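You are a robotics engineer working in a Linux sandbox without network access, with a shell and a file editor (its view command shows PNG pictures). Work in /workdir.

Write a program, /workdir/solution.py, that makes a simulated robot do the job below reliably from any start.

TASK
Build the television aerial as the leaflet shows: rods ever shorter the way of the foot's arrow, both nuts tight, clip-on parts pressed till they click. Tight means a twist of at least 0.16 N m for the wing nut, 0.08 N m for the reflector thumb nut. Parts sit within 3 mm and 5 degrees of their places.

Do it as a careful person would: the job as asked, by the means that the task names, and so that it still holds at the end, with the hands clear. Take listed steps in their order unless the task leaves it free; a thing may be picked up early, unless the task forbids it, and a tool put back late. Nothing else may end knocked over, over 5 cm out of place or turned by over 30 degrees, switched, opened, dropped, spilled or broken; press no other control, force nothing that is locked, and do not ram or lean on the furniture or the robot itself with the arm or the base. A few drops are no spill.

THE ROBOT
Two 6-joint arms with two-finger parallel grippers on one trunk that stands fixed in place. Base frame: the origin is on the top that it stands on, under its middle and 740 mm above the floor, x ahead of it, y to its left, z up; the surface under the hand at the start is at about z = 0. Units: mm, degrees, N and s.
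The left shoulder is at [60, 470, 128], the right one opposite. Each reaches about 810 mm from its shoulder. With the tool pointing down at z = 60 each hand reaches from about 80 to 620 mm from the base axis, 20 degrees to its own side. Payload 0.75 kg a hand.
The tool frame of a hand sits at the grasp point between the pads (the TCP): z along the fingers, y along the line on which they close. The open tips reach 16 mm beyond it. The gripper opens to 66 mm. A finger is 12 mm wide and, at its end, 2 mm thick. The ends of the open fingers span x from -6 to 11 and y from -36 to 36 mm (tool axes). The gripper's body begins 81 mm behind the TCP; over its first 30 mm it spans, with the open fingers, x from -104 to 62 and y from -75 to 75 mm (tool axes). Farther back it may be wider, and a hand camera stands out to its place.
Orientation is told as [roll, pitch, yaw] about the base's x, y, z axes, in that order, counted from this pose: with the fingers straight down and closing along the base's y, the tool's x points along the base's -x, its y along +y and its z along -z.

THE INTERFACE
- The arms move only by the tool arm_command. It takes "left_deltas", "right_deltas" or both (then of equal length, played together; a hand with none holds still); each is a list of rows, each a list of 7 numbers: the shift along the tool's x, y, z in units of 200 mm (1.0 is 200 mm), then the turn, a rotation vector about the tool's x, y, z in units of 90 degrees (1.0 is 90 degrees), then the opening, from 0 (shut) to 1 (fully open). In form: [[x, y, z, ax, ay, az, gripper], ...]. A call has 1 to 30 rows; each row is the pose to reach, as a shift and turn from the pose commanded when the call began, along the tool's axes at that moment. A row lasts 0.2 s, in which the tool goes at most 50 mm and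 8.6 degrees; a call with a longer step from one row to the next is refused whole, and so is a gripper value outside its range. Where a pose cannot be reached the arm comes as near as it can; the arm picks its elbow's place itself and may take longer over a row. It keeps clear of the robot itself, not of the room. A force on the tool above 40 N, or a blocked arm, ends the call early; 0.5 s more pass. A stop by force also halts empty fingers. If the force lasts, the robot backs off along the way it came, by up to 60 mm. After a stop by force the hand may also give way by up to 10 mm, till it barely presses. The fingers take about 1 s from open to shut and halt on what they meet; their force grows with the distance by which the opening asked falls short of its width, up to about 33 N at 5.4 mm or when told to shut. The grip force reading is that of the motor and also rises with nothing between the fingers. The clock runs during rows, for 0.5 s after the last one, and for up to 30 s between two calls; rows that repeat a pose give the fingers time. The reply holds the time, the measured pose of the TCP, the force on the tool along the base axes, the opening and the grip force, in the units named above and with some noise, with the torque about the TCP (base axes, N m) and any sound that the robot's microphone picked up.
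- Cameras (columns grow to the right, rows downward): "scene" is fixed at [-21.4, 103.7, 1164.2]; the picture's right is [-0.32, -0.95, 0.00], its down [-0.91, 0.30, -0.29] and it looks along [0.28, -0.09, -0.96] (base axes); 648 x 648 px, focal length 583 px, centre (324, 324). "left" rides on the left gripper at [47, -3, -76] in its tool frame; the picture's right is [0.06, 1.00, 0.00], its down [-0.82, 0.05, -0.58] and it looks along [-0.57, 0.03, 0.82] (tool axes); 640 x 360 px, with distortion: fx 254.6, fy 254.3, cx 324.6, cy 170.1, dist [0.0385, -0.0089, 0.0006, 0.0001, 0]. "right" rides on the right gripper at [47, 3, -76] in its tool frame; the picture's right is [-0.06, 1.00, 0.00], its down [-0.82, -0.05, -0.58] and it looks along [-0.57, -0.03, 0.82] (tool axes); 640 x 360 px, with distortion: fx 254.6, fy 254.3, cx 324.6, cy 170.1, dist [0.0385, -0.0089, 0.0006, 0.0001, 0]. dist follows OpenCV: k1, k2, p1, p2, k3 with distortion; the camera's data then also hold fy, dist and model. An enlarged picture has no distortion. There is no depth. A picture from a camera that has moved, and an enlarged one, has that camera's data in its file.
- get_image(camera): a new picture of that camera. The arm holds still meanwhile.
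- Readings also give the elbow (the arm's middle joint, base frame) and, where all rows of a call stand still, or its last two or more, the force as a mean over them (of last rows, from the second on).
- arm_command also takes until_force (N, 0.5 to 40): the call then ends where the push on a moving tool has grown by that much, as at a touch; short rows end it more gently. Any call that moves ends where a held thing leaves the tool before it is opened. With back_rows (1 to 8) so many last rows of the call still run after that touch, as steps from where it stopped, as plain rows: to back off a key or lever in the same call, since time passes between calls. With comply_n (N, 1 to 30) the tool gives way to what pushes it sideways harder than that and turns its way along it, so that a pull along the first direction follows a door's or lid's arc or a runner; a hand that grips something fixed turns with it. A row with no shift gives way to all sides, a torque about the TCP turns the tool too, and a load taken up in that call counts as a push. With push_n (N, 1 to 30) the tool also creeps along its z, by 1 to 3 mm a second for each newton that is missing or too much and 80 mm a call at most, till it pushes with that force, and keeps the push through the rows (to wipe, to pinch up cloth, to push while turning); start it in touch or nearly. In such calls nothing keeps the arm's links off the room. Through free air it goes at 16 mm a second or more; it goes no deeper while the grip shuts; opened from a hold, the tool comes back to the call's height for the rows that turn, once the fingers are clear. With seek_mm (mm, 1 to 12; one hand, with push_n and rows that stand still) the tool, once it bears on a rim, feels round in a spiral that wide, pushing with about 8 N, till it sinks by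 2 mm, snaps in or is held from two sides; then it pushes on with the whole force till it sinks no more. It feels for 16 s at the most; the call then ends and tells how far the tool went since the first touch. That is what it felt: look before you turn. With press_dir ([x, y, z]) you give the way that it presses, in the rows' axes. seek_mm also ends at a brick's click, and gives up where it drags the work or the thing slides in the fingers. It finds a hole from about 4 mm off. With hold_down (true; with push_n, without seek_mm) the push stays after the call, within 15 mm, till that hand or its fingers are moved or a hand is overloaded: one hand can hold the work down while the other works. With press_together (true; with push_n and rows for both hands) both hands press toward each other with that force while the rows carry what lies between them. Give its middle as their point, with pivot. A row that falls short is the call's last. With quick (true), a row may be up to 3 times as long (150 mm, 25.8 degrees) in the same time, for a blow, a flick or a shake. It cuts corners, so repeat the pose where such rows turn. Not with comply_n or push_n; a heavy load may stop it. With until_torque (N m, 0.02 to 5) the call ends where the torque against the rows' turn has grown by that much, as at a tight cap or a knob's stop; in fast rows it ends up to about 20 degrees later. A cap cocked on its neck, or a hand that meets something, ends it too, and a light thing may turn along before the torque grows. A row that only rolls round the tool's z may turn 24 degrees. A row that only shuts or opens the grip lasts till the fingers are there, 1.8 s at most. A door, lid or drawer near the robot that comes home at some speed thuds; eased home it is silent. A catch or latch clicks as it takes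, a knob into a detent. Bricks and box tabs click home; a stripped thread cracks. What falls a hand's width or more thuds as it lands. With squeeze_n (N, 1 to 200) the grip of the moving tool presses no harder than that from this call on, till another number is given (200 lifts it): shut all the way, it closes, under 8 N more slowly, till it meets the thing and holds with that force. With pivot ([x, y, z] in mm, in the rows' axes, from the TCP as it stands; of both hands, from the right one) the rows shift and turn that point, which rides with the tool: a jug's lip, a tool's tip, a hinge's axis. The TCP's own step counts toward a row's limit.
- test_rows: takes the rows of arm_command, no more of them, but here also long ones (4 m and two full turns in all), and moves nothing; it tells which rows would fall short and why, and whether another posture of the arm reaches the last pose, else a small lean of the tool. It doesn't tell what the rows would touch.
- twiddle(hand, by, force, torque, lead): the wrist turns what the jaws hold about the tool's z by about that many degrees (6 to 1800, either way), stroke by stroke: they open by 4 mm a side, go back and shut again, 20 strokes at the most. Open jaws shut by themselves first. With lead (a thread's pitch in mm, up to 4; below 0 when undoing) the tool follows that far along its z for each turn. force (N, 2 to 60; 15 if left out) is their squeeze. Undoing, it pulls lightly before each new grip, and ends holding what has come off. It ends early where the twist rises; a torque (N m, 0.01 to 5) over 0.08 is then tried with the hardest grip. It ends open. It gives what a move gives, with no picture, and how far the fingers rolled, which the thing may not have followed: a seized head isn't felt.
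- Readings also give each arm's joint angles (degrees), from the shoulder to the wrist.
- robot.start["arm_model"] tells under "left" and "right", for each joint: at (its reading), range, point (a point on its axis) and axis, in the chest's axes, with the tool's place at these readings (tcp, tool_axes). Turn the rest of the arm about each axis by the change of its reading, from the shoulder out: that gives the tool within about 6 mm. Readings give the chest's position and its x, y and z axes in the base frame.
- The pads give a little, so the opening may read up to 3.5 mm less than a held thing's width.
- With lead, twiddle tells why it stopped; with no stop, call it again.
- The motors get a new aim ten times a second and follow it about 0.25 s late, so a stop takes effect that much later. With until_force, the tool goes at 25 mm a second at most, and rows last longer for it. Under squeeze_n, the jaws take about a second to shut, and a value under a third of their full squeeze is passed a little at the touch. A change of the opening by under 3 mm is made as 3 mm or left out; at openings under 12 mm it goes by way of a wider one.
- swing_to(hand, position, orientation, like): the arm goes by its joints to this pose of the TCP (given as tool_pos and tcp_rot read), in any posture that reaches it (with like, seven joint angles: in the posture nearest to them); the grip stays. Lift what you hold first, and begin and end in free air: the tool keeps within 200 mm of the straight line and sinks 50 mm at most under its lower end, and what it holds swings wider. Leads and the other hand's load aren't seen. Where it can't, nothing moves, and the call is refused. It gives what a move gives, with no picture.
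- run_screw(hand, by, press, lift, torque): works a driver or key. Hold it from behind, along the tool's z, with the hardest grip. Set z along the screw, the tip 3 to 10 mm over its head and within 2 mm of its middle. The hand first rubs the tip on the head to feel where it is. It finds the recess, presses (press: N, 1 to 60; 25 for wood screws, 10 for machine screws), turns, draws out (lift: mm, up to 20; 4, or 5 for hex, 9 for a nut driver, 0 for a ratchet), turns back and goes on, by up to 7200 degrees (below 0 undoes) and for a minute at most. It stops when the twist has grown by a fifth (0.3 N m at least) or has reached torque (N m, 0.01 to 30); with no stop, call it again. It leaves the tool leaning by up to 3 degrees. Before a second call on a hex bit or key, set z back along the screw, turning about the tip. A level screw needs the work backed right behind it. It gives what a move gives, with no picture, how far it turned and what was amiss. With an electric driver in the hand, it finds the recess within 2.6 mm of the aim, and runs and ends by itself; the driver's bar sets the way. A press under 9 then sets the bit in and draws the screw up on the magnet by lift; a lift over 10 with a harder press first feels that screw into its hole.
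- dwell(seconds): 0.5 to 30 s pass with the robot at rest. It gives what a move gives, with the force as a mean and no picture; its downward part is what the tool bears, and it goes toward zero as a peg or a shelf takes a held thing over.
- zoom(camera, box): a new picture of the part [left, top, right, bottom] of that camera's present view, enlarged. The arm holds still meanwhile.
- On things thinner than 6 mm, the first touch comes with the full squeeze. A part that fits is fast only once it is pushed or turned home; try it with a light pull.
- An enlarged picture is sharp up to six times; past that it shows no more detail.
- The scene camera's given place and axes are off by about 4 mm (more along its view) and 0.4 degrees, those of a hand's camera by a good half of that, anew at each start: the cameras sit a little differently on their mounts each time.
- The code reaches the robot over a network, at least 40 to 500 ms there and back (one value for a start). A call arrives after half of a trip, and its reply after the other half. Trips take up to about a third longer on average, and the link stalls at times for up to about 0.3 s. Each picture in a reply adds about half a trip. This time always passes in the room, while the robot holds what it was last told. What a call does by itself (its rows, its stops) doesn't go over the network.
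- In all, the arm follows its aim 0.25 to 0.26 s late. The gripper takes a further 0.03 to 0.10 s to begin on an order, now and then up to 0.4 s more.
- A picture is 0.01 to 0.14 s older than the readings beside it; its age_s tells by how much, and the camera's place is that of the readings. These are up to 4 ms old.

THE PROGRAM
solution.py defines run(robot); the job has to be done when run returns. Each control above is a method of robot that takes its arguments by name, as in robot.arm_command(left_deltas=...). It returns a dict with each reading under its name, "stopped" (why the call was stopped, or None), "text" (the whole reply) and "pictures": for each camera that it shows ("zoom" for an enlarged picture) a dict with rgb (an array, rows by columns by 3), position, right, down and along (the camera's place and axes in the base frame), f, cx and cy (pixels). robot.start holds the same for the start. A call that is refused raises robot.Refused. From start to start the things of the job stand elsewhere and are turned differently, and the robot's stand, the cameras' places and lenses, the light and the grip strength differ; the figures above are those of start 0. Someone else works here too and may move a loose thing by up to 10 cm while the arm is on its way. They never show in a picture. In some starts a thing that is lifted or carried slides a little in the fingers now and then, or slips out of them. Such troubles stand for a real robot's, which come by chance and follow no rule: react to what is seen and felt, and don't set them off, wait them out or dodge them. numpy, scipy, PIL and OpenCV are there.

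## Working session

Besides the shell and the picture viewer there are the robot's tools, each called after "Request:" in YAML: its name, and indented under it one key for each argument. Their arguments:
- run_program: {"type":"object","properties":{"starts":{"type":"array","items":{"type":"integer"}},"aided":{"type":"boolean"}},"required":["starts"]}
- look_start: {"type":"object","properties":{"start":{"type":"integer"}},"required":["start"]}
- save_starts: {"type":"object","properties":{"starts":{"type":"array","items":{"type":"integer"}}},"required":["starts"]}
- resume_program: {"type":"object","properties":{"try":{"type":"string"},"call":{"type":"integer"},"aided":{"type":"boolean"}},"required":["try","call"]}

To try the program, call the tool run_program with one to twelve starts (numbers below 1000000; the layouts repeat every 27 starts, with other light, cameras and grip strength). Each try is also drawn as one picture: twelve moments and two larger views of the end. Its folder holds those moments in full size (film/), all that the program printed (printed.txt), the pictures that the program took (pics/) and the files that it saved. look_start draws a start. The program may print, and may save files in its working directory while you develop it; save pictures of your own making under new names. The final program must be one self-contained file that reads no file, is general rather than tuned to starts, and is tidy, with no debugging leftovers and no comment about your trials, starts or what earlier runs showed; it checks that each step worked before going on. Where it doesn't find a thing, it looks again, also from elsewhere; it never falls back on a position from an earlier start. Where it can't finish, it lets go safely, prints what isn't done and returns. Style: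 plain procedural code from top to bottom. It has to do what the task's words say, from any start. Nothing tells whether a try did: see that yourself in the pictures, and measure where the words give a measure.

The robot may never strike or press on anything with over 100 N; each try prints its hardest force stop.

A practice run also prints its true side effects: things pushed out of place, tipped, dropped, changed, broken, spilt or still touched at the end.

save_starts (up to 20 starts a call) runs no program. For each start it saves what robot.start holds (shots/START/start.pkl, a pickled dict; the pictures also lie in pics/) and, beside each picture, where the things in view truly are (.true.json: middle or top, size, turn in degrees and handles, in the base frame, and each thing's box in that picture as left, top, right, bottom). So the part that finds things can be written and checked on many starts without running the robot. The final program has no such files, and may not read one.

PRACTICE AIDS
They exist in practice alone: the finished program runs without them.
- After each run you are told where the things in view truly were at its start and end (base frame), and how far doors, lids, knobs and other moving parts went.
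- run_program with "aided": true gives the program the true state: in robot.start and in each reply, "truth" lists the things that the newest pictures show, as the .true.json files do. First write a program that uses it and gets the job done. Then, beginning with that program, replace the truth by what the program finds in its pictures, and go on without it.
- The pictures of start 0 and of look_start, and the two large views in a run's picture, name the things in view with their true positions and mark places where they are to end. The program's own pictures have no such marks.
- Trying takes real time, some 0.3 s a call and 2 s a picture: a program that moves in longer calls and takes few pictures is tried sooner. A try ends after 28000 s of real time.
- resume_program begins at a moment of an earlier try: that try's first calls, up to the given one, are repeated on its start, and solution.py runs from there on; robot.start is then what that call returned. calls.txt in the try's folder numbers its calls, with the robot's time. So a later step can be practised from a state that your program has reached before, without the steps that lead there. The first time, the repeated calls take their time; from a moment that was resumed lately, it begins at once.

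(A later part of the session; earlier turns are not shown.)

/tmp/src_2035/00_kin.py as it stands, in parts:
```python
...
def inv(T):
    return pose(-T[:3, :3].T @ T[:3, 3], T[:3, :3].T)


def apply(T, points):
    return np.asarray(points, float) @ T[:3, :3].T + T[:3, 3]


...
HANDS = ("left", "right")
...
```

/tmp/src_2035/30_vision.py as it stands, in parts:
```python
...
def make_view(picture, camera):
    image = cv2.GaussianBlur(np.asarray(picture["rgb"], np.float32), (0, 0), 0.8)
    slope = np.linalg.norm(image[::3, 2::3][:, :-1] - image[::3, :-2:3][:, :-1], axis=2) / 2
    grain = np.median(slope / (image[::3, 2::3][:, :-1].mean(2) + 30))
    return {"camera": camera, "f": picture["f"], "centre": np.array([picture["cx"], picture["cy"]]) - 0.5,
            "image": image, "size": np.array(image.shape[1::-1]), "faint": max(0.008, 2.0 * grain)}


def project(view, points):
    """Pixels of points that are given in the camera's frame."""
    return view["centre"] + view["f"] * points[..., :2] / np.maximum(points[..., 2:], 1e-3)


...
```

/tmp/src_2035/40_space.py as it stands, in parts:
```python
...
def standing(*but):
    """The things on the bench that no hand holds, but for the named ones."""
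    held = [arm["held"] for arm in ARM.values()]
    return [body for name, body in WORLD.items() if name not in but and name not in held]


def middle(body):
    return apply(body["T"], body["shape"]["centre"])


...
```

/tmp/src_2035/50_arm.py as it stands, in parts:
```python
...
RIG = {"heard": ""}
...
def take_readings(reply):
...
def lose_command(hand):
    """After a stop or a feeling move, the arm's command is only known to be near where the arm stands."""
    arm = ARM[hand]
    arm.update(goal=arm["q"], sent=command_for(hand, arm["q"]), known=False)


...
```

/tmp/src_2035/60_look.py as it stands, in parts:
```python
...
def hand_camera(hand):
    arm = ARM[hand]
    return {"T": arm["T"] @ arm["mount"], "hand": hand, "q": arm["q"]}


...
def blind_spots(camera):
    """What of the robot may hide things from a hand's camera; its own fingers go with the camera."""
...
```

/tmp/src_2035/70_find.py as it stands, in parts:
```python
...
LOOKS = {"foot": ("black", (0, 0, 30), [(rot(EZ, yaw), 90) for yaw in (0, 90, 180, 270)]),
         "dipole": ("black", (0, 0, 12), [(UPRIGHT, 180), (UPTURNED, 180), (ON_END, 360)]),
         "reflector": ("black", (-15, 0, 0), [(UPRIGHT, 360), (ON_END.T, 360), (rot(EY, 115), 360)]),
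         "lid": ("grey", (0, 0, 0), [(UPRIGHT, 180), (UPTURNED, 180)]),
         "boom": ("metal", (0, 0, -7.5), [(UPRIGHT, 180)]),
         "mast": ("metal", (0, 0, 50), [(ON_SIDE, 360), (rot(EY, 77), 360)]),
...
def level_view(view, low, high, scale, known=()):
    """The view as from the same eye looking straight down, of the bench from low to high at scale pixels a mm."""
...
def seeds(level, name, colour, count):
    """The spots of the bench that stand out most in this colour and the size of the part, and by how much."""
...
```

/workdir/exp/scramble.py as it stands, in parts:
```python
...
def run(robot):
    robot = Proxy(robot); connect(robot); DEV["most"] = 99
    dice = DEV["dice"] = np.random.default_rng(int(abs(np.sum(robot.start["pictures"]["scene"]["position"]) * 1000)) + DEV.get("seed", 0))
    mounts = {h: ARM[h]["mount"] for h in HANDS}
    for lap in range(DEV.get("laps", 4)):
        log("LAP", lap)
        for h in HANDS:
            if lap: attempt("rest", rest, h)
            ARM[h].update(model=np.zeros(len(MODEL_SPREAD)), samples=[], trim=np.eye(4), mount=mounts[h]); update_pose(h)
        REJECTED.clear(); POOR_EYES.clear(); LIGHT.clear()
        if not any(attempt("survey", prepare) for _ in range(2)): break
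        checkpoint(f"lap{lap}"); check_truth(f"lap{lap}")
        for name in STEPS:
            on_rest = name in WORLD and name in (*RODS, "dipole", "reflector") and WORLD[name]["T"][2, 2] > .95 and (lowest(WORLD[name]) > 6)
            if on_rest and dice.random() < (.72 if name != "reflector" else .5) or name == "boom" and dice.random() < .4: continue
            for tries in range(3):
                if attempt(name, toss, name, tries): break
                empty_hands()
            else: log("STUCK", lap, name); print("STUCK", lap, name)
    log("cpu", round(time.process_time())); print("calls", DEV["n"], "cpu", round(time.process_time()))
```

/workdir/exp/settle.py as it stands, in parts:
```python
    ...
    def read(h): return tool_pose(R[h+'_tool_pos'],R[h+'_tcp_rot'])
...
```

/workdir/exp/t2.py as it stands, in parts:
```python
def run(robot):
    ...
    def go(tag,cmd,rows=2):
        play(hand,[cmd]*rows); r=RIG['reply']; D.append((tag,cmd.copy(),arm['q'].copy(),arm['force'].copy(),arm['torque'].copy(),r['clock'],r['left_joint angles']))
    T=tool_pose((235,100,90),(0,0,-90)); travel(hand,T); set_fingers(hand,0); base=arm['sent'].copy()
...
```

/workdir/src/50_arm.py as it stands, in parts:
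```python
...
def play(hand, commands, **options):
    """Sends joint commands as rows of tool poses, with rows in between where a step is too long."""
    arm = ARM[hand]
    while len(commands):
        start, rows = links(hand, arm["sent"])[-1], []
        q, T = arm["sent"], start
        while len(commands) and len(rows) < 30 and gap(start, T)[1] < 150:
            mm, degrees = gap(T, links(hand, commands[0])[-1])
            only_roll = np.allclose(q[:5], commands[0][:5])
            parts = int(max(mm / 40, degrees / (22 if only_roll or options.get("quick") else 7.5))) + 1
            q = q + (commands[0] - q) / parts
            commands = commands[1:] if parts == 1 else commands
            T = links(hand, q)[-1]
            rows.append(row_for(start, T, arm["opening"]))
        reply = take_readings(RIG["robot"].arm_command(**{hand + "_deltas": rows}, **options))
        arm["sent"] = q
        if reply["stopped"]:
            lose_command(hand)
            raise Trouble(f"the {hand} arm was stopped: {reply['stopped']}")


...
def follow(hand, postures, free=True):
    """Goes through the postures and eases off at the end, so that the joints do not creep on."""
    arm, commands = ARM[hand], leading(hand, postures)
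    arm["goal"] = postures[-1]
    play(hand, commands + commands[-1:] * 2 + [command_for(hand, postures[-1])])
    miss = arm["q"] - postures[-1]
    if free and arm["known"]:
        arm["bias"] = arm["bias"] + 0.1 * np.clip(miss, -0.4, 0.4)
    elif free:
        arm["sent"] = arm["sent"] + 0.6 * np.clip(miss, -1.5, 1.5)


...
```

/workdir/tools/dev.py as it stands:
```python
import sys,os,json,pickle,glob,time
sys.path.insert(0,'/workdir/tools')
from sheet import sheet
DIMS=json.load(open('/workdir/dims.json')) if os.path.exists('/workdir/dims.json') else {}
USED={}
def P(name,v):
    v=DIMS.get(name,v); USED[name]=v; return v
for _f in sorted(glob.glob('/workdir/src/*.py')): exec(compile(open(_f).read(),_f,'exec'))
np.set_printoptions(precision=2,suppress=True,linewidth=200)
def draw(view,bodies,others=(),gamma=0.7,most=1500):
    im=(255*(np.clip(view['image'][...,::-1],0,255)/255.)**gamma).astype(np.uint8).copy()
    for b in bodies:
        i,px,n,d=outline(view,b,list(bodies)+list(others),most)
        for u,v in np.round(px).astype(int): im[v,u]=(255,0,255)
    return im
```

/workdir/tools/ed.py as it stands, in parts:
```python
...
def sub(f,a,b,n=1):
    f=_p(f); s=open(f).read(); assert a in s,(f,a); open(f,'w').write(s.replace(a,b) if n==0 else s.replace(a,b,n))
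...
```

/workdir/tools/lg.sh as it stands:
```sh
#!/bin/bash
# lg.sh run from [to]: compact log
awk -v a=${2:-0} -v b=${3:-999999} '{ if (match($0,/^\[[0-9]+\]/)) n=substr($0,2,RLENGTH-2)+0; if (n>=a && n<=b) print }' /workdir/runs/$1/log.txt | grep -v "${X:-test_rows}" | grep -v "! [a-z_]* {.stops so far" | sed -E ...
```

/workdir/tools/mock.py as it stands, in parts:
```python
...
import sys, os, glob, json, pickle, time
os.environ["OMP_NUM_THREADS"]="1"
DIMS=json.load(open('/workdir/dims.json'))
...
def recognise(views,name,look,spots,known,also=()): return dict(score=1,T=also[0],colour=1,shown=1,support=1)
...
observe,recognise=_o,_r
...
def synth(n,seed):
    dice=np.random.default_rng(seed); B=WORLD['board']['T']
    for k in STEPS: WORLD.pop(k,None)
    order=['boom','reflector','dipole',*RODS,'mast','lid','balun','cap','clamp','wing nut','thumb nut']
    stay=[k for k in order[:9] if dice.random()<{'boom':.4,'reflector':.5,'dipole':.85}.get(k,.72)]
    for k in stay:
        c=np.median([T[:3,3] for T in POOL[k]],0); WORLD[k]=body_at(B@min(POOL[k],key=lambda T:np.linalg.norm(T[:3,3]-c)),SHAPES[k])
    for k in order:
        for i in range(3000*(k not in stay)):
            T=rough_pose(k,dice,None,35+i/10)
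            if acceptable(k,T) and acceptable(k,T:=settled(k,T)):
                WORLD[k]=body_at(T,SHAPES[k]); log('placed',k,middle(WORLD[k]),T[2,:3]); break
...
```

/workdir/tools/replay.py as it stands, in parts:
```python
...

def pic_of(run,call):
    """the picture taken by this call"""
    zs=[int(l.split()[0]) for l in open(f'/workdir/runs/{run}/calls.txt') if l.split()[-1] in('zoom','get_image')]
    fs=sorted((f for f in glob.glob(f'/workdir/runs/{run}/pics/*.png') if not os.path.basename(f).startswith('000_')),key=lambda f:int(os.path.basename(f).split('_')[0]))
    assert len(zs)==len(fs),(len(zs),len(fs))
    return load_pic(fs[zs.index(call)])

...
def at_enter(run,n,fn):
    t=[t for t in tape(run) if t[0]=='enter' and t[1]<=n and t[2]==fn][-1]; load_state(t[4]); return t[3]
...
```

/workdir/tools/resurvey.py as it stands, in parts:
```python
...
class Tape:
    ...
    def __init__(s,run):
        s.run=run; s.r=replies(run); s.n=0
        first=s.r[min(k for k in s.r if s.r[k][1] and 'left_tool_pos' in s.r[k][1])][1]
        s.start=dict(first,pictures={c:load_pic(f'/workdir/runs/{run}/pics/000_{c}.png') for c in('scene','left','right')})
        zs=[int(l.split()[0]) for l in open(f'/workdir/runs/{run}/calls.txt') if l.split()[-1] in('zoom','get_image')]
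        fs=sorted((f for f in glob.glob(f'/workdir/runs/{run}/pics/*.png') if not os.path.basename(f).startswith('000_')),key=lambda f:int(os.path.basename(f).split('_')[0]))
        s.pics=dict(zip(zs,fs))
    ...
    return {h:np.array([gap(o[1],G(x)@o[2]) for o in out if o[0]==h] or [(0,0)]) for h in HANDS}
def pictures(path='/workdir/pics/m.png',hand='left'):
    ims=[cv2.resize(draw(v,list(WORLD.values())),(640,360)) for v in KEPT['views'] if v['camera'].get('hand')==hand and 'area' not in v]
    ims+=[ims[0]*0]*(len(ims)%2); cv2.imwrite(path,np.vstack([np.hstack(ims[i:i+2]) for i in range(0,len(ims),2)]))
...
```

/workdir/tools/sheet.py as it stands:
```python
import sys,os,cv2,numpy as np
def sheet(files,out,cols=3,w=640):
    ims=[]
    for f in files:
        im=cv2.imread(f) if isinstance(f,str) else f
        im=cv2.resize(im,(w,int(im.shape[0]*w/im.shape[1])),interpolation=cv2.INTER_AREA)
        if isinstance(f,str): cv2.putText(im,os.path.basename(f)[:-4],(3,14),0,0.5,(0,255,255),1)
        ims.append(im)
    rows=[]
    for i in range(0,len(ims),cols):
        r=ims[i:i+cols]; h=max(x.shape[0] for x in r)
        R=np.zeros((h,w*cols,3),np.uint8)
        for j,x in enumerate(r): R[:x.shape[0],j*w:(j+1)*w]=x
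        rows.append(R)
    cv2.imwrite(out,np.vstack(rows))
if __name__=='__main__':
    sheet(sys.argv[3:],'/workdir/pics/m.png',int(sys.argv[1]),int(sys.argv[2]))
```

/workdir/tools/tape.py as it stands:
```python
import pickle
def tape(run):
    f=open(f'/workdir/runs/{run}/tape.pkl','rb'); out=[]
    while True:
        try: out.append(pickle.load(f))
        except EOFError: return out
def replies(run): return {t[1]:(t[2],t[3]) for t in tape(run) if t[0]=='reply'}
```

```bash
cd /workdir; cat > /tmp/c1.py <<'E'
import os; os.environ["OMP_NUM_THREADS"]="1"
import sys; sys.path.insert(0,'/workdir/tools')
from replay import *
import dev
run='057_start302'; R=replies(run); RIG['heard']=''
at_enter(run,756,'search')
true=np.array([212,-530,7.]); ims=[]
for call in range(757,845):
    nm,r=R[call]
    if r and 'left_tool_pos' in r: take_readings(r)
    if nm=='zoom' and call>770:
        for h in HANDS:
            cam=hand_camera(h); pic=pic_of(run,call)
            if np.linalg.norm(np.array(pic['position'])-cam['T'][:3,3])>40: continue
            v=dict(make_view(pic,cam),blind=blind_spots(cam))
            loc=apply(inv(cam['T']),true); px=project(v,loc)
            if loc[2]>0 and np.all((px>0)&(px<v['size'])):
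                c=cam['T'][:3,3]; d=cam['T'][:3,:3]@np.r_[(v['size']/2-v['centre'])/v['f'],1]; aim=c+d*(10-c[2])/d[2]
                lv=level_view(v,aim-200,aim+200,.7,standing('wing nut'))
                ss=seeds(lv,'wing nut','metal',8)
                print(call,h,aim.round(),px.round(),[(round(float(s),2),p[:2].round().tolist()) for s,p in ss])
                b=recognise([v],'wing nut',LOOKS['wing nut'],[(v,true*[1,1,0]+[0,0,12])],standing('wing nut'))
                print('   direct',b and {k:round(float(b[k]),2) for k in('score','edges','colour','shown')}, b and middle(b))
                ims.append(draw(v,[b] if b else []))
cv2.imwrite('/workdir/pics/m.png',np.vstack([cv2.resize(i,(960,540)) for i in ims[:3]]))
E
python /tmp/c1.py
```

```text
Traceback (most recent call last):
  File "/tmp/c1.py", line 13, in <module>
    cam=hand_camera(h); pic=pic_of(run,call)
                            ~~~~~~^^^^^^^^^^
  File "/workdir/tools/replay.py", line 25, in pic_of
    return load_pic(fs[zs.index(call)])
                       ~~~~~~~~^^^^^^
ValueError: 773 is not in list
```

```bash
cd /workdir; python - <<'E'
import re
s=open('tools/replay.py').read()
s=s.replace("""    zs=[int(l.split()[0]) for l in open(f'/workdir/runs/{run}/calls.txt') if l.split()[-1] in('zoom','get_image')]
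    fs=sorted""","""    if run not in ZS: ZS[run]=[n for n,(name,r) in sorted(replies(run).items()) if name in('zoom','get_image') and r is not None]
    zs=ZS[run]
    fs=sorted""").replace("def pic_of(","ZS={}\ndef pic_of(")
open('tools/replay.py','w').write(s)
E
python /tmp/c1.py
```

```text
794 right [ 228. -682.   10.] [105. 245.] [(0.28, [205.0, -716.0]), (0.23, [157.0, -553.0]), (0.22, [273.0, -566.0]), (0.21, [164.0, -734.0]), (0.21, [251.0, -600.0]), (0.19, [238.0, -660.0]), (0.17, [270.0, -530.0]), (0.11, [177.0, -563.0])]
   direct None None
798 right [ 229. -512.   10.] [328. 208.] [(0.44, [107.0, -574.0]), (0.44, [214.0, -536.0]), (0.37, [247.0, -599.0]), (0.34, [161.0, -525.0]), (0.32, [164.0, -375.0]), (0.18, [386.0, -568.0]), (0.18, [236.0, -535.0]), (0.14, [361.0, -599.0])]
   direct {'score': 0.88, 'edges': 0.55, 'colour': 0.67, 'shown': 1.0} [ 216.   -532.24    6.83]
```

View /workdir/pics/m.png

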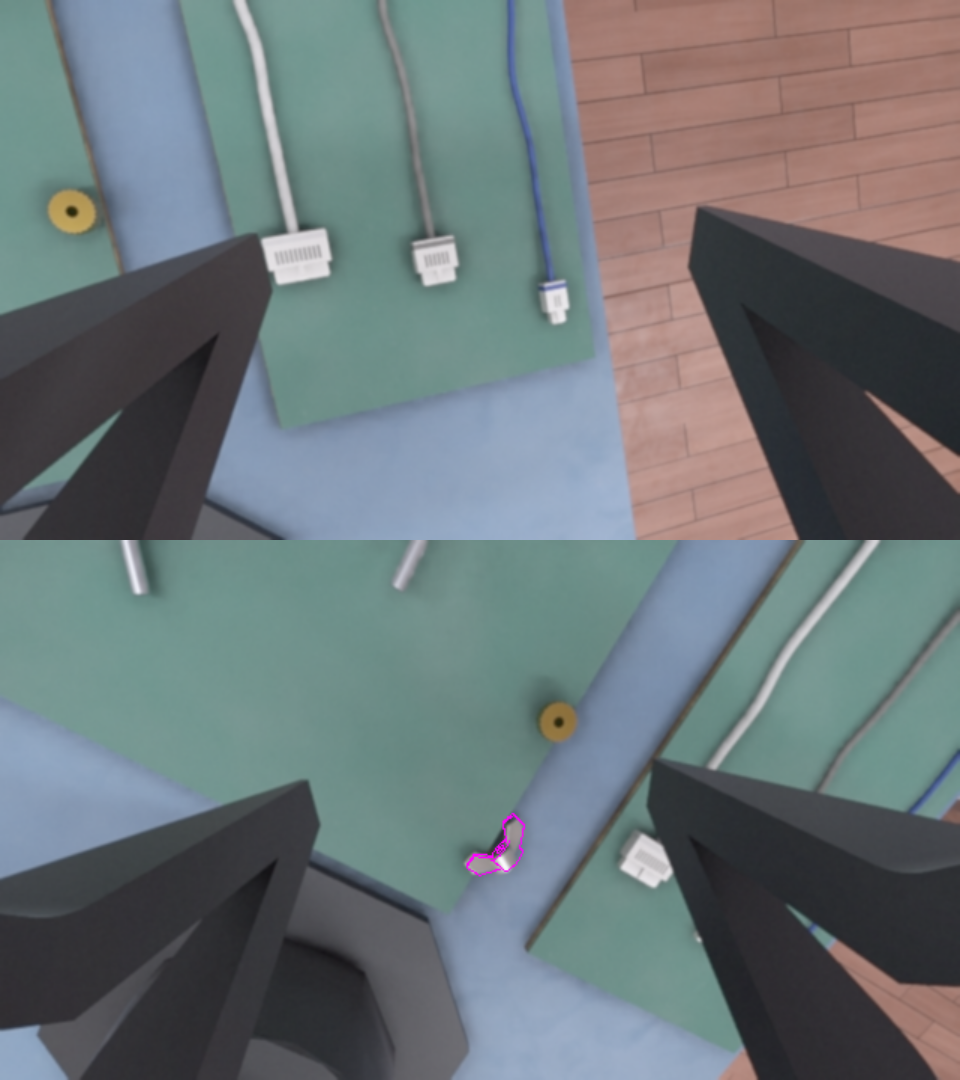

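```bash
cd /workdir; grep -h "   ! " runs/057_start30[12]/log.txt runs/056*/log.txt | grep -v test_rows | cut -c1-330 | sed 's/^\[[0-9]*\]//' | sed 's/[0-9.]\+/N/g' | sort | uniq -c | sort -rn | head -20; W=330 tools/lg.sh 057_start302 1550 1600 | head -50
```

```text
     80     ! arm_command {'heard': 'snap'}
     23     ! arm_command {'left hand out of reach, approached as far as the arm can': "row N (row N: the arm would meet the robot's body; short by N mm and N degrees)"}
      3     ! arm_command {'stopped': 'stopped in row N (left hand): the held thing left the tool; the commanded pose is now the measured one', 'stopped in row N (left hand)': 'the held thing left the tool; the commanded pose is now the measured one'}
      1     ! refused swing_to it found no way there; nothing moved
      1     ! arm_command {'stopped': 'stopped in row N (right hand): the held thing left the tool; the commanded pose is now the measured one', 'stopped in row N (right hand)': 'the held thing left the tool; the commanded pose is now the measured one'}
[1550] ! arm_command {'left hand out of reach, approached as far as the arm can': "row 1 (row 1: the arm would meet the robot's body; short by 4.0 mm and 1.0 degrees)"}
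[1551] ! arm_command {'left hand out of reach, approached as far as the arm can': "row 1 (row 1: the arm would meet the robot's body; short by 4.0 mm and 1.0 degrees)"}
[1551] settle 6 calls, miss [ 1.22 3.63 -13.4 ] 3.6 bias [-0.22 -0.14 -0.15 -0.22 0.13 0.28] F [ 2.1 -0.8 0.7]
[1552] ! arm_command {'left hand out of reach, approached as far as the arm can': "row 1 (row 1: the arm would meet the robot's body; short by 6.0 mm and 1.0 degrees)"}
[1553] ! arm_command {'left hand out of reach, approached as far as the arm can': "row 1 (row 1: the arm would meet the robot's body; short by 4.0 mm and 1.0 degrees)"}
[1555] ! arm_command {'left hand out of reach, approached as far as the arm can': "row 1 (row 1: the arm would meet the robot's body; short by 6.0 mm and 0.0 degrees)"}
[1556] ! arm_command {'left hand out of reach, approached as far as the arm can': "row 1 (row 1: the arm would meet the robot's body; short by 4.0 mm and 1.0 degrees)"}
[1557] ! arm_command {'left hand out of reach, approached as far as the arm can': "row 1 (row 1: the arm would meet the robot's body; short by 4.0 mm and 1.0 degrees)"}
[1557] settle 6 calls, miss [ 1.23 3.22 -29.25] 3.7 bias [-0.22 -0.14 -0.15 -0.22 0.13 0.28] F [ 1.1 0. -0.5]
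[1557] < pick_up TROUBLE the fingers do not get to the mast
[1557] FAILED mast the fingers do not get to the mast
[1557] checkpoint fail4
[1557] > let_go left 35.9
[1559] > take_stock
[1570] AERIAL moved [0. 0.] 0.38
[1570] > inspect mast
[1577] observe Q0.65 65/65/65/65 left d[-0.64 -0.6 -1.05]/0.1 mast:0.65x1467 moved [-1.5 0.31 -2.66]/8.4
[1577] recognise mast {'score': 1.07, 'support': 0.71, 'colour': 0.8, 'shown': 1.0} off [1.5 6.5]
[1577] observe Q0.65 64/64/64/65 left d[0.01 0.03 0.04]/0.0 mast:0.65x1470 moved [-1.24 -0.52 -2.76]/1.9
[1577] < inspect True
[1578] > plan mast True
[1580] < plan leg(left w20/32 at [ 85. 236. 8.] lean 27 up 0.1 out 40 q10 -> left w20/32 at [368. -71. 22.] lean 60 up 1.0 out 1 q19 last True)
[1580] > pick_up mast left w20/32 at [ 85. 236. 8.] lean 27 up 0.1 out 40 q10
[1585] observe Q0.89 left d[-0.1 -0.97 -0.32]/0.3 mast:0.89x1500 moved [1.75 0.12 2.26]/8.3
[1587] ! arm_command {'left hand out of reach, approached as far as the arm can': "row 11 (row 11: the arm would meet the robot's body; short by 4.0 mm and 1.0 degrees)"}
[1587] settle 1 calls, miss [-1.13 0.92 -3.5 ] 0.8 bias [-0.2 -0.11 -0.18 -0.24 0.17 0.24] F [ 2. -2.9 0.1]
[1588] ! arm_command {'left hand out of reach, approached as far as the arm can': "row 1 (row 1: the arm would meet the robot's body; short by 6.0 mm and 1.0 degrees)"}
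[1589] ! arm_command {'left hand out of reach, approached as far as the arm can': "row 1 (row 1: the arm would meet the robot's body; short by 4.0 mm and 1.0 degrees)"}
[1591] ! arm_command {'left hand out of reach, approached as far as the arm can': "row 1 (row 1: the arm would meet the robot's body; short by 5.0 mm and 0.0 degrees)"}
[1592] ! arm_command {'left hand out of reach, approached as far as the arm can': "row 1 (row 1: the arm would meet the robot's body; short by 4.0 mm and 1.0 degrees)"}
[1593] ! arm_command {'left hand out of reach, approached as far as the arm can': "row 1 (row 1: the arm would meet the robot's body; short by 4.0 mm and 1.0 degrees)"}
[1593] settle 6 calls, miss [ -1.39 0.25 -19.16] 0.8 bias [-0.2 -0.11 -0.18 -0.24 0.17 0.24] F [0.3 0.8 0.5]
[1593] < pick_up TROUBLE the fingers do not get to the mast
[1593] FAILED mast the fingers do not get to the mast
[1593] checkpoint fail5
[1593] > let_go left 35.9
[1595] > take_stock
```

```bash
cd /workdir; cat src/89_fasten.py; cat tools/why.py
```

```text
# ---------------------------------------------------------------- pressing home and screwing down

CLICKING = ("mast", "dipole", "lid", "cap", *RODS)
NUTS = {"wing nut": 0.8, "thumb nut": 0.7}   # the pitch of each one's thread
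# For turning a nut or pushing on a part: how high over its place the fingertips start, and how far apart they are.
TOUCHES = {"wing nut": (3.5, 46), "thumb nut": (6.5, 23), "mast": (101, 24), "boom": (4, 56), "dipole": (12, 4),
           "lid": (8, 26), "cap": (23, 4), **{colour: (18, 4) for colour in RODS}}


def bearing(hand, newtons):
    """What to add to the joints' command so that the fingertips bear straight down with that force."""
    poses = pose_for(hand, ARM[hand]["q"] + np.vstack([np.zeros(6), np.eye(6)]))
    heights = poses[:, 2] @ np.r_[PAD, 1]
    return newtons * (heights[0] - heights[1:]) * np.degrees(np.degrees(0.001)) / STIFFNESS


def clicks_due(name):
    """How many clicks are still to come in this step: its part's own, and one for each part that has popped off."""
    return (name in CLICKING) + RIG["heard"].count("pop") - RIG["heard"].count("snap")


def press(hand, name):
    """Bears down ever harder till there is a click, and eases off to a light touch, lest the part be pulled off again.

    With the part in the fingers it stops short of the force limit, and of pushing them down along the part."""
    arm, due, top = ARM[hand], clicks_due(name), pad_point(hand)[2]
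    touching = command_for(hand, arm["q"], np.tanh(30 * bearing(hand, 1)))
    for newtons in range(6, 31 if arm["held"] else 39, 4):
        if clicks_due(name) < due or arm["held"] and (np.linalg.norm(arm["force"]) > 29 or top - pad_point(hand)[2] > 8):
            break
        play(hand, [touching + bearing(hand, newtons + rise) for rise in (-2, 0, 0)])
    arm["goal"] = arm["q"]
    play(hand, list(np.linspace(arm["sent"], touching, 4)[1:]))


def swivelled(hand, q, degrees, point):
    """The posture with the hand rolled clockwise, in which the wrist keeps a point of the tool where it is at q."""
    rolled = q + np.eye(6)[5] * SIDE[hand] * degrees
    at = pose_for(hand, np.vstack([q, rolled, rolled + np.eye(6)[3:5]]))[:, :3] @ np.r_[point, 1]
    rolled[3:5] += np.linalg.lstsq((at[2:] - at[1]).T, at[0] - at[1])[0]
    return rolled


def swivel(hand, degrees, point, newtons=0):
    """Rolls the hand about a point between its pads, bearing down meanwhile; shoulder and elbow stay as they are."""
    arm = ARM[hand]
    postures = [swivelled(hand, arm["goal"], angle, point) for angle in np.linspace(0, degrees, int(abs(degrees) / 16) + 2)[1:]]
    ahead, arm["goal"] = arm["sent"] - arm["goal"], postures[-1]
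    commands = [q + ahead + bearing(hand, newtons) for q in postures]
    play(hand, commands + ([postures[-1] + ahead] if newtons else []), quick=True)


def touching_poses(name, stroke):
    """Hands and poses of the tool over a fitted part's place from which it can roll through the stroke, the best first."""
    height, opening = TOUCHES[name]
    place, obstacles, any_way = place_of(name), standing(name) + fixtures(), name in ROUND or opening < 10
    wings = np.degrees(rotvec(inv(place) @ WORLD[name]["T"])[2]) if name in NUTS else 90
    yaws = range(0, 360, 15) if any_way else wings + np.array([0, 180, -12, 12, 168, 192])
    leans = [(0, 0), *itertools.product(range(4, 25 if any_way else 9, 4), range(0, 360, 30))]
    holds = np.array([pose(height * EZ, rot(rot(EZ, azimuth) @ EX, lean) @ rot(EZ, yaw) @ FINGERS_DOWN) @ pose(-PAD)
                      for lean, azimuth in leans for yaw in yaws])
    rolls = pose(PAD) @ joint_turn(2, np.linspace(0, stroke, 7)) @ pose(-PAD)
    strokes = holds[:, None] @ rolls
    slant = np.degrees(np.arccos(-holds[:, 2, 2])) + 100 * np.abs(strokes[:, :, 2, 1]).max(1)
    options = []
    for hand in HANDS:
        qs = joints_for(hand, place @ strokes)
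        room = np.minimum(joint_room(qs).min(1), joint_room(joints_for(hand, drawn_back(place @ holds))))
        costs = slant + np.maximum(12 - room, 0) + np.linalg.norm(pad_point(hand) - place[:3, 3]) / 15
        reached = (room > 0.5) & (np.abs(qs[:, -1, 5] - qs[:, 0, 5]) < stroke + 30)
        options += [(costs[i], hand, i) for i in np.flatnonzero(reached)]
    for _, hand, i in sorted(options):
        if all(hand_fits(hand, place @ T, opening, obstacles, 1.0, 3) for T in strokes[i, [0, 6, 3, 1, 5, 2, 4]]):
            yield hand, holds[i]


def reach_part(name, stroke):
    """Brings a hand's fingertips round a nut or over a part, while the other hand watches. Gives that hand, or None."""
    height, opening = TOUCHES[name]
    for hand, hold in itertools.islice(touching_poses(name, stroke), 8):
        set_fingers(hand, min(max(opening, 23), ARM[hand]["opening"]))
        if try_travel(hand, drawn_back(place_of(name) @ hold), 100):
            aim, tool = apply(place_of(name), height * EZ), place_of(name) @ hold
            set_fingers(hand, max(opening, 23))
            ARM[hand]["among"] = opening
            coming = finger_bodies(tool, FULL_WIDTH) + [body_at(tool, TURNING_PALM)]
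            station(OTHER[hand], aim, [WORLD[name], WORLD[STEPS[name][0]]], coming)
            observe(close_views(aim), search=4)
            set_fingers(hand, opening)
            settle(hand, place_of(name) @ hold, (2, 2, 1.5) if name in NUTS else (1.3, 1.3, 3))
            return hand
    return None


def seat_height(name):
    return WORLD[name]["seat"][2, 3] - STEPS[name][1][2]


def turn_nut(name, degrees, stroke, pace, squeeze, firm):
    """Turns a nut stroke by stroke, by so many degrees or till the twist has been firm in two grips out of three.

    Gives the twist in N m that it has borne in two of the last grips."""
    hand, point, angle, peaks = reach_part(name, stroke), PAD - 4 * EZ, 0, [0, 0, 0]
    if hand is None:
        raise Trouble(f"no hand can turn the {name}")
    arm, body, opening = ARM[hand], WORLD[name], TOUCHES[name][1]
    while degrees > 0 and np.median(peaks[-3:]) < firm:
        set_fingers(hand, opening, squeeze_n=200)
        if angle > stroke - 24:
            swivel(hand, -angle, point)
            angle = 0
        if np.abs(settle(hand, pose_for(hand, arm["goal"]), (2.5, 2.5, 1.7))).max() > 2.8:
            break
        set_fingers(hand, 0, squeeze_n=squeeze)
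        peaks.append(0)
        while angle < stroke and peaks[-1] < firm and 8 < arm["width"] < 19:
            step = min(pace if peaks[-2] < firm else 12, stroke - angle)
            swivel(hand, step, point, 4 * (seat_height(name) > STEPS[name][3] - 3))
            angle, degrees, peaks[-1] = angle + step, degrees - step, max(peaks[-1], -arm["torque"] @ arm["T"][:3, 2])
            height = max(seat_height(name) - NUTS[name] * step / 360, 0)
            body["seat"] = pose(STEPS[name][1] + height * EZ, body["seat"][:3, :3] @ rot(EZ, -step))
        if not 8 < arm["width"] < 19:
            break
    let_go(hand, opening)
    return sorted(peaks[-6:])[-2]


def best_start(name, views, starts, mm, degrees):
    """Fits a part that is on the aerial from each of these poses on, and keeps the one that the views bear out best."""
    body, results = WORLD[name], []
    for start in starts:
        body["T"] = start
        fit(views, [body], [body], [tie(None, body, mm, degrees)], WORLD.values(), rounds=(10, 6, 4), most=120)
        results.append(dict(body))
    body.update(max(results, key=lambda result: result["support"] * min(result["seen"] / 60, 1)))


def measure_seat(name, astray):
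    """Measures how a part that has been put on stands to its place; one that may be astray is sought further round it."""
    body, parent = WORLD[name], WORLD[STEPS[name][0]]
    views = close_views(apply(place_of(name), STEPS[name][3] * EZ))
    body["T"] = parent["T"] @ body["seat"]
    observe(views, name, search=4)
    seated, yaws = parent["T"] @ pose(STEPS[name][1], body["seat"][:3, :3]), range(0, 180, 15) if name == "wing nut" else [0]
    starts = [body["T"]] + [seated @ pose(height * EZ, rot(EZ, yaw)) for yaw in yaws for height in (0, 2.5, 5)]
    best_start(name, views, starts, 1.2, (2, 2, 8))
    if astray and body["support"] < 0.7:
        dice, tilt = np.random.default_rng(len(POOR_EYES)), min(12, 400 / body["shape"]["radius"])
        starts = [body["T"]] + [seated @ pose((x, 0, 1)) for x in range(-36, 37, 2)]
        starts += [seated @ pose(dice.uniform(0, STEPS[name][3] + 2) * EZ) @ small_pose(
            dice.normal(size=6) * [3, 3, 0, tilt, tilt, 60 if name == "wing nut" else tilt]) for _ in range(60)]
        best_start(name, views, starts, 6, 15)
    body["seat"] = inv(parent["T"]) @ body["T"]
    observe(views, name)
    body["seat"] = inv(parent["T"]) @ body["T"]
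    return inv(place_of(name)) @ like_before(name, body["T"], place_of(name))


def look_again_at(name):
    for hand in HANDS:
        station(hand, apply(place_of(name), STEPS[name][3] * EZ), [WORLD[name], WORLD[STEPS[name][0]]])
    return measure_seat(name, True)


def found_on_aerial(name):
    """Looks for a lost part round its place on the aerial."""
    if STEPS[name][0] not in FITTED:
        return False
    WORLD[name] = body_at(place_of(name), SHAPES[name], seat=pose(STEPS[name][1]))
    FITTED.append(name)
    try:
        look_again_at(name)
    finally:
        FITTED.remove(name)
        body = WORLD.pop(name)
    points = apply(body["T"], body["shape"]["probes"])
    if body["support"] > 0.6 and all(depth_outside(SHAPES[n], apply(inv(WORLD[n]["T"]), points)).min() > -2 for n in FITTED):
        WORLD[name] = body
    return name in WORLD


def sits_well(name, error, highest):
    return (WORLD[name]["support"] > 0.55 and np.hypot(*error[:2, 3]) < 2.4 and error[2, 3] < highest
            and not askew(name, error, 2 if STEPS[name][2] < 180 else 3))


def check_seat(name, highest):
    """Gives how high a part sits over its place. If that is too high, or it is askew or gone, it counts as loose again."""
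    body, seat = WORLD[name], WORLD[name]["seat"]
    error = measure_seat(name, False)
    if not sits_well(name, error, highest):
        body["seat"] = seat
        take_stock()
        error = look_again_at(name)
    if sits_well(name, error, highest):
        return error[2, 3]
    FITTED.remove(name)
    if body["support"] <= 0.55:
        WORLD[name] = body_at(laid_down(body["T"], body["shape"], middle(body) + EZ), body["shape"])
    raise Trouble(f"the {name} does not sit in its place")


def tighten(name):
    """The thumb nut is run down in long, light strokes that lean past the reflector, and then made tight in short ones."""
    entry, height = STEPS[name][3], seat_height(name)
    if name == "wing nut":
        tight = turn_nut(name, 3600, 180, 45, 200, 0.36) > 0.3
    else:
        if height > 0.7:
            turn_nut(name, 360 * (height + 0.3) / NUTS[name], 80, 80, 12, np.inf)
            height = check_seat(name, entry + 1)
        tight = height < 1.0 and turn_nut(name, 360, 32, 16, 200, 0.2) > 0.145
    if check_seat(name, entry + 1) > 1.0 or not tight:
        raise Trouble(f"the {name} is not tight")


def press_home(name):
    """While a click is due, pushes from above on the step's part, and then on those that may have popped off."""
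    for part in [name, name] + FITTED[-2::-1] * ("pop" in RIG["heard"]):
        if clicks_due(name) > 0 and part in TOUCHES and part not in NUTS and (hand := reach_part(part, 0)):
            move(hand, shifted(pose_for(hand, ARM[hand]["goal"]), -8 * EZ), 1.5, free=False)
            press(hand, name)
            let_go(hand, TOUCHES[part][1])
            set_fingers(hand, max(TOUCHES[part][1], 23))
    if name in CLICKING and RIG["heard"].rfind("snap") <= RIG["heard"].rfind("pop"):
        FITTED.remove(name)
        raise Trouble(f"the {name} does not click")


def fit_part(name):
    """Fetches the part, puts it into its place and checks that it sits there."""
    stop = fetch(name, True)
    hand, entry = stop["hold"]["hand"], STEPS[name][3]
    turn = round(np.degrees(rotvec(inv(place_of(name)) @ stop["T"])[2]) / 30) * 30
    forget_trim(hand)
    travel(hand, beside_place(hand, turn))
    check_grip(hand)
    watch(hand, turn)
    lower_into_place(hand, turn, entry - 0.75 if name in NUTS else 2.8 if name in RODS else 4.0)
    if name in CLICKING and name not in SOFT:
        press(hand, name)
    height = offset(name, turn)[2, 3] if name in NUTS else 0
    seat = pose(STEPS[name][1] + height * EZ, rot(EZ, turn if name in ("boom", "wing nut") else 0))
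    FITTED.append(name)
    WORLD[name].update(seat=seat, group="aerial")
    let_go(hand, stop["opening"])
    check_seat(name, entry + 1 if name in NUTS else 4.0 if name in CLICKING else 2.0)
"""why.py ck name: why a part cannot be taken"""
import sys; sys.path.insert(0,'/workdir/tools')
from replay import *
from collections import Counter
def guard(hand,T,back):
    m=finger_bodies(T,30)+[body_at(T,PALM)]; s=robot_stands(); return clearance(m,s[:1],15)>=15 and clearance(m,s[1:],29)>=29
dev.guard_allows=guard
def why(name):
    T=WORLD[name]['T']; B=inv(WORLD['board']['T'])
    print('---',name,'at',middle(WORLD[name]).round(),'board',apply(B,middle(WORLD[name])).round(1),'R',(B@T)[:3,:3].round(2).tolist(),'shoulder dist',[round(np.linalg.norm((middle(WORLD[name])-SHOULDER[h])[:2])) for h in HANDS])
    print('   near',{k:round(float(clearance([WORLD[name]],[b],40)),1) for k,b in {**WORLD,**{f'fix{i}':b for i,b in enumerate(fixtures())}}.items() if k!=name and clearance([WORLD[name]],[b],40)<40})
    c=reach_costs(name,T[None])[0]; H=holds_of(name); obs=standing(name)+fixtures(); w=Counter()
    for i in np.flatnonzero(np.isfinite(c)):
        h=H[i]
        if not finger_room(name,T,h,obs): w['room',h['hand'],h['width']]+=1
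        elif way_out(name,T,h,obs) is None: w['out',h['hand'],h['width']]+=1
        elif not allowed(stop_at(name,T,h,obs)): w['guard',h['hand'],h['width']]+=1
        else: w['OK',h['hand'],h['width']]+=1
    print('  ',dict(w))
if __name__=='__main__':
    load_ck(sys.argv[1]); why(sys.argv[2])
```

```bash
cd /workdir; grep -l "out of reach" runs/0[345]*/log.txt | wc -l; grep -H "arm_command.*out of reach" runs/04[4-9]*/log.txt runs/05*/log.txt | grep -v 057_start302 | cut -c1-260 | head -40; W=260 tools/lg.sh 057_start302 255 266
```

```text
7
runs/044_start30/log.txt:[361]    ! arm_command {'right hand out of reach, approached as far as the arm can': "row 6 (row 6: the arm would meet the robot's body; short by 3.0 mm and 0.0 degrees)"}
runs/044_start30/log.txt:[363]    ! arm_command {'right hand out of reach, approached as far as the arm can': "row 1 (row 1: the arm would meet the robot's body; short by 13.0 mm and 1.0 degrees)"}
runs/044_start30/log.txt:[364]    ! arm_command {'right hand out of reach, approached as far as the arm can': "row 1 (row 1: the arm would meet the robot's body; short by 15.0 mm and 2.0 degrees)"}
runs/056_start78/log.txt:[73]    ! arm_command {'left hand out of reach, approached as far as the arm can': "row 12 (row 12: the arm would meet the robot's body; short by 3.0 mm and 0.0 degrees)"}
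runs/056_start78/log.txt:[74]    ! arm_command {'left hand out of reach, approached as far as the arm can': "row 1 (row 1: the arm would meet the robot's body; short by 6.0 mm and 1.0 degrees)"}
runs/056_start78/log.txt:[75]    ! arm_command {'left hand out of reach, approached as far as the arm can': "row 1 (row 1: the arm would meet the robot's body; short by 5.0 mm and 1.0 degrees)"}
runs/056_start78/log.txt:[77]    ! arm_command {'left hand out of reach, approached as far as the arm can': "row 1 (row 1: the arm would meet the robot's body; short by 3.0 mm and 0.0 degrees)"}
runs/056_start78/log.txt:[78]    ! arm_command {'left hand out of reach, approached as far as the arm can': "row 1 (row 1: the arm would meet the robot's body; short by 4.0 mm and 1.0 degrees)"}
runs/056_start78/log.txt:[79]    ! arm_command {'left hand out of reach, approached as far as the arm can': "row 1 (row 1: the arm would meet the robot's body; short by 3.0 mm and 1.0 degrees)"}
[255] > put_down right right w16.1/28 at [ 280. -520. 10.] lean 30 up 1.0 out 40 q7
[259] > let_go right 28.1
[261] TOSSED thumb nut [ 279.77 -519.84 15. ] [0. 0. 1.]
[261] > inspect dipole
[263] ! refused swing_to it found no way there; nothing moved
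[264] < inspect TROUBLE the left arm has not arrived
[264] FAILED dipole the left arm has not arrived
[264] checkpoint fail1
[264] > take_stock
```

```bash
cd /workdir; grep -n "arm_command.*out of reach" runs/057_start302/log.txt | cut -c1-200 | head -12; W=200 tools/lg.sh 057_start302 205 245 | head -40
```

```text
22:[88]    ! arm_command {'left hand out of reach, approached as far as the arm can': "row 7 (row 7: the arm would meet the robot's body; short by 3.0 mm and 0.0 degrees)"}
661:[1546]    ! arm_command {'left hand out of reach, approached as far as the arm can': "row 7 (row 7: the arm would meet the robot's body; short by 4.0 mm and 1.0 degrees)"}
662:[1547]    ! arm_command {'left hand out of reach, approached as far as the arm can': "row 1 (row 1: the arm would meet the robot's body; short by 4.0 mm and 1.0 degrees)"}
663:[1549]    ! arm_command {'left hand out of reach, approached as far as the arm can': "row 2 (row 2: the arm would meet the robot's body; short by 5.0 mm and 1.0 degrees)"}
664:[1550]    ! arm_command {'left hand out of reach, approached as far as the arm can': "row 1 (row 1: the arm would meet the robot's body; short by 4.0 mm and 1.0 degrees)"}
665:[1551]    ! arm_command {'left hand out of reach, approached as far as the arm can': "row 1 (row 1: the arm would meet the robot's body; short by 4.0 mm and 1.0 degrees)"}
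667:[1552]    ! arm_command {'left hand out of reach, approached as far as the arm can': "row 1 (row 1: the arm would meet the robot's body; short by 6.0 mm and 1.0 degrees)"}
668:[1553]    ! arm_command {'left hand out of reach, approached as far as the arm can': "row 1 (row 1: the arm would meet the robot's body; short by 4.0 mm and 1.0 degrees)"}
669:[1555]    ! arm_command {'left hand out of reach, approached as far as the arm can': "row 1 (row 1: the arm would meet the robot's body; short by 6.0 mm and 0.0 degrees)"}
670:[1556]    ! arm_command {'left hand out of reach, approached as far as the arm can': "row 1 (row 1: the arm would meet the robot's body; short by 4.0 mm and 1.0 degrees)"}
671:[1557]    ! arm_command {'left hand out of reach, approached as far as the arm can': "row 1 (row 1: the arm would meet the robot's body; short by 4.0 mm and 1.0 degrees)"}
689:[1587]    ! arm_command {'left hand out of reach, approached as far as the arm can': "row 11 (row 11: the arm would meet the robot's body; short by 4.0 mm and 1.0 degrees)"}
[206] observe Q0.95 right d[-0.88 -0.43 -0.73]/0.2 clamp:0.95x506 moved [0.7 1.44 0.25]/0.2
[206] recognise clamp {'score': 1.11, 'support': 0.99, 'colour': 0.53, 'shown': 1.0} off [1.6 0.4]
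[206] observe Q0.95 right d[ 0. 0. -0.01]/0.0 clamp:0.95x506 moved [ 0.07 -0.04 0.15]/0.2
[206] < inspect True
[206] > inspect wing nut
[210] observe Q0.78 right d[0.96 0.36 1.04]/0.1 wing nut:0.78x550 moved [-0.04 -0.11 -0.2 ]/0.3
[210] recognise wing nut {'score': 1.1, 'support': 0.74, 'colour': 0.86, 'shown': 1.0} off [0.2 1.2]
[210] observe Q0.79 right d[ 0.4 -0.42 0.22]/0.1 wing nut:0.79x550 moved [ 0.3 -0.21 0.01]/1.0
[210] < inspect True
[211] > plan wing nut True
[214] < plan leg(right w35.5/48 at [ 240. -397. 15.] lean 50 up -0.0 out 40 q12 -> right w35.5/48 at [230. 0. 8.] lean 40 up 1.0 out 40 q32 last False)
[214] > pick_up wing nut right w35.5/48 at [ 240. -397. 15.] lean 50 up -0.0 out 40 q12
[219] observe Q0.92 right d[0.85 0.4 0.42]/0.6 wing nut:0.92x566 moved [-0.08 0.09 0.3 ]/0.1
[221] settle 1 calls, miss [ 1.06 0.25 -0.41] 0.5 bias [ 0.01 -0.07 -0. 0.04 -0.11 0.01] F [-0.3 -0.6 -1.8]
[222] settle 1 calls, miss [ 0.29 1.14 -0.59] 0.4 bias [ 0.01 -0.07 -0. 0.04 -0.11 0.01] F [ 0.8 1.2 -1.9]
[226] observe Q0.93 right d[ 0.07 -0.05 -0.56]/0.6 wing nut:0.93x464 
[226] grip [ 0.43 -0.27 -0.82] [0.85 0.04 0.35] width 34.6
[227] > put_down right right w35.5/48 at [ 208. -536. 18.] lean 49 up 0.1 out 40 q30
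[230] > let_go right 47.5
[232] TOSSED wing nut [ 212.59 -529.35 7.2 ] [0.34 0.94 0.07]
[232] > inspect thumb nut
[237] observe Q0.93 right d[ 0.22 -0.64 -0.43]/0.2 thumb nut:0.93x350 moved [-0.73 -0.66 1.32]/5.9
[237] recognise thumb nut {'score': 1.24, 'support': 0.95, 'colour': 0.88, 'shown': 1.0} off [ 2.1 30.4]
[237] observe Q0.95 right d[ 0. -0.04 0.02]/0.0 thumb nut:0.95x350 moved [0.51 0.15 0.65]/1.3
[237] < inspect True
[239] > plan thumb nut True
[242] < plan leg(right w16.1/28 at [ 179. -376. 9.] lean 31 up 1.0 out 40 q13 -> right w16.1/28 at [368. 95. 137.] lean 30 up 1.0 out 1 q19 last True)
[242] > pick_up thumb nut right w16.1/28 at [ 179. -376. 9.] lean 31 up 1.0 out 40 q13
```

```bash
cd /workdir; cat > /tmp/c2.py <<'E'
import sys; sys.path.insert(0,'/workdir/tools')
from replay import *
run='057_start302'; R=replies(run)
last=None
for n in range(80,270):
    nm,r=R[n]
    if r and 'left_joint angles' in r:
        q=np.delete(r['left_joint angles'],2)
        if last is None or np.abs(q-last).max()>.5: print(n,nm,q,r['left_tool_pos'])
        last=q
    elif nm=='swing_to': print(n,nm,r)
E
python /tmp/c2.py | head -70;  W=200 tools/lg.sh 057_start302 82 100
```

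```text
83 swing_to [ 78.7   5.5 125.3 -25.5  76.  -29.8] [188.5, 253.6, 60.9]
84 arm_command [ 69.6 -14.5 126.1   2.7  56.   67.1] [158.8, 182.0, 128.0]
85 arm_command [ 61.  -25.  156.1  52.   17.2  92.3] [151.3, 208.7, 74.5]
86 arm_command [ 60.9 -14.4 159.7  94.5  13.   47.5] [150.9, 214.3, 28.9]
87 arm_command [ 60.9 -14.4 159.7  92.9  13.   49.5] [150.4, 215.2, 28.0]
88 arm_command [ 58.  -24.2 160.6  64.3  16.3  77. ] [151.3, 229.1, 53.0]
263 swing_to None
264 arm_command [ 37.  -28.8 142.7   4.1  29.5 129.1] [296.1, 283.1, 138.1]
266 arm_command [ -8.  -42.1 122.1   0.   95.1   0. ] [213.7, 491.5, 243.7]
[82] > put_down left left w20/32 at [146. 154. 23.] lean 39 up 0.1 out 40 q5
[86] > let_go left 32
[88] ! arm_command {'left hand out of reach, approached as far as the arm can': "row 7 (row 7: the arm would meet the robot's body; short by 3.0 mm and 0.0 degrees)"}
[88] TOSSED mast [157.3 212.86 15.12] [-0.19 0.98 0.06]
[88] > inspect boom
[96] observe Q0.84 right d[-2.01 -0.74 0.24]/0.2 boom:0.84x2426 moved [-2.53 -0.34 0.16]/1.2
[96] observe Q0.84 right d[ 0.01 -0.02 0.01]/0.0 boom:0.84x2426 moved [-0.03 -0.03 -0.01]/0.0
[96] < inspect True
[97] > plan boom True
[98] < plan leg(right w15/27 at [205. -85. 23.] lean 2 up 1.0 out 40 q14 -> right w15/27 at [368. -75. 133.] lean 0 up 1.0 out 1 q29 last True)
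[98] > pick_up boom right w15/27 at [205. -85. 23.] lean 2 up 1.0 out 40 q14
```

```bash
cd /workdir; python - <<'E'
import sys; sys.path.insert(0,'tools')
from ed import *
sub('50_arm','''        arm["sent"] = q
        if reply["stopped"]:
            lose_command(hand)
            raise''','''        arm["sent"] = q
        if reply["stopped"] or "robot's body" in reply["text"]:
            lose_command(hand)
        if reply["stopped"]:
            raise''')
sub('50_arm','''    miss = arm["q"] - postures[-1]
''','''    miss = arm["q"] - arm["goal"]
''')
E
python tools/why.py runs/057_start301/ck_fail1.pkl cap; ls runs/057_start301/o060*.jpg; grep -n "leaflet\|\"board\"\|\"tray\"" src/20_parts.py; grep -n '"text"\|text' tools/mock.py | head
```

```text
--- cap at [522. 287.   8.] board [-259.3  182.2    8. ] R [[-1.0, -0.0, 0.04], [0.04, 0.0, 1.0], [-0.0, 1.0, -0.0]] shoulder dist [497, 887]
   near {'board': 3.6, 'leaflet': 3.1, 'balun': 27.2}
   {('room', 'left', 16): 28, ('room', 'left', 17): 38}
runs/057_start301/o0608.jpg
81:    return [block(31.2, 37.1, (0, 1.8), "board")] + socket + coils
106:def leaflet_pieces():
111:PIECES = {"board": board_pieces, "tray": tray_pieces, "leaflet": leaflet_pieces, "foot": foot_pieces, "mast": mast_pieces,
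114:SHAPES = {name: make_shape(pieces(), 2.0 if name in ("board", "tray", "leaflet") else 0.7) for name, pieces in PIECES.items()}
117:# The leaflet's steps in order. For each part: what it goes on, its place there, the turn after which it fits again,
100:    text=open(f'log{arg}.txt').read()
101:    print(f"calls {DEV['n']} cpu {time.time()-t:.0f} picks {text.count('> pick_up')} aside {[l.split()[3] for l in text.splitlines() if '> put_aside' in l]} nowhere {[l.split()[2] for l in text.splitlines() if 'NOWHERE' in l]} explored {text.count('< explored_route [')} hits {HITS}",flush=True)
```

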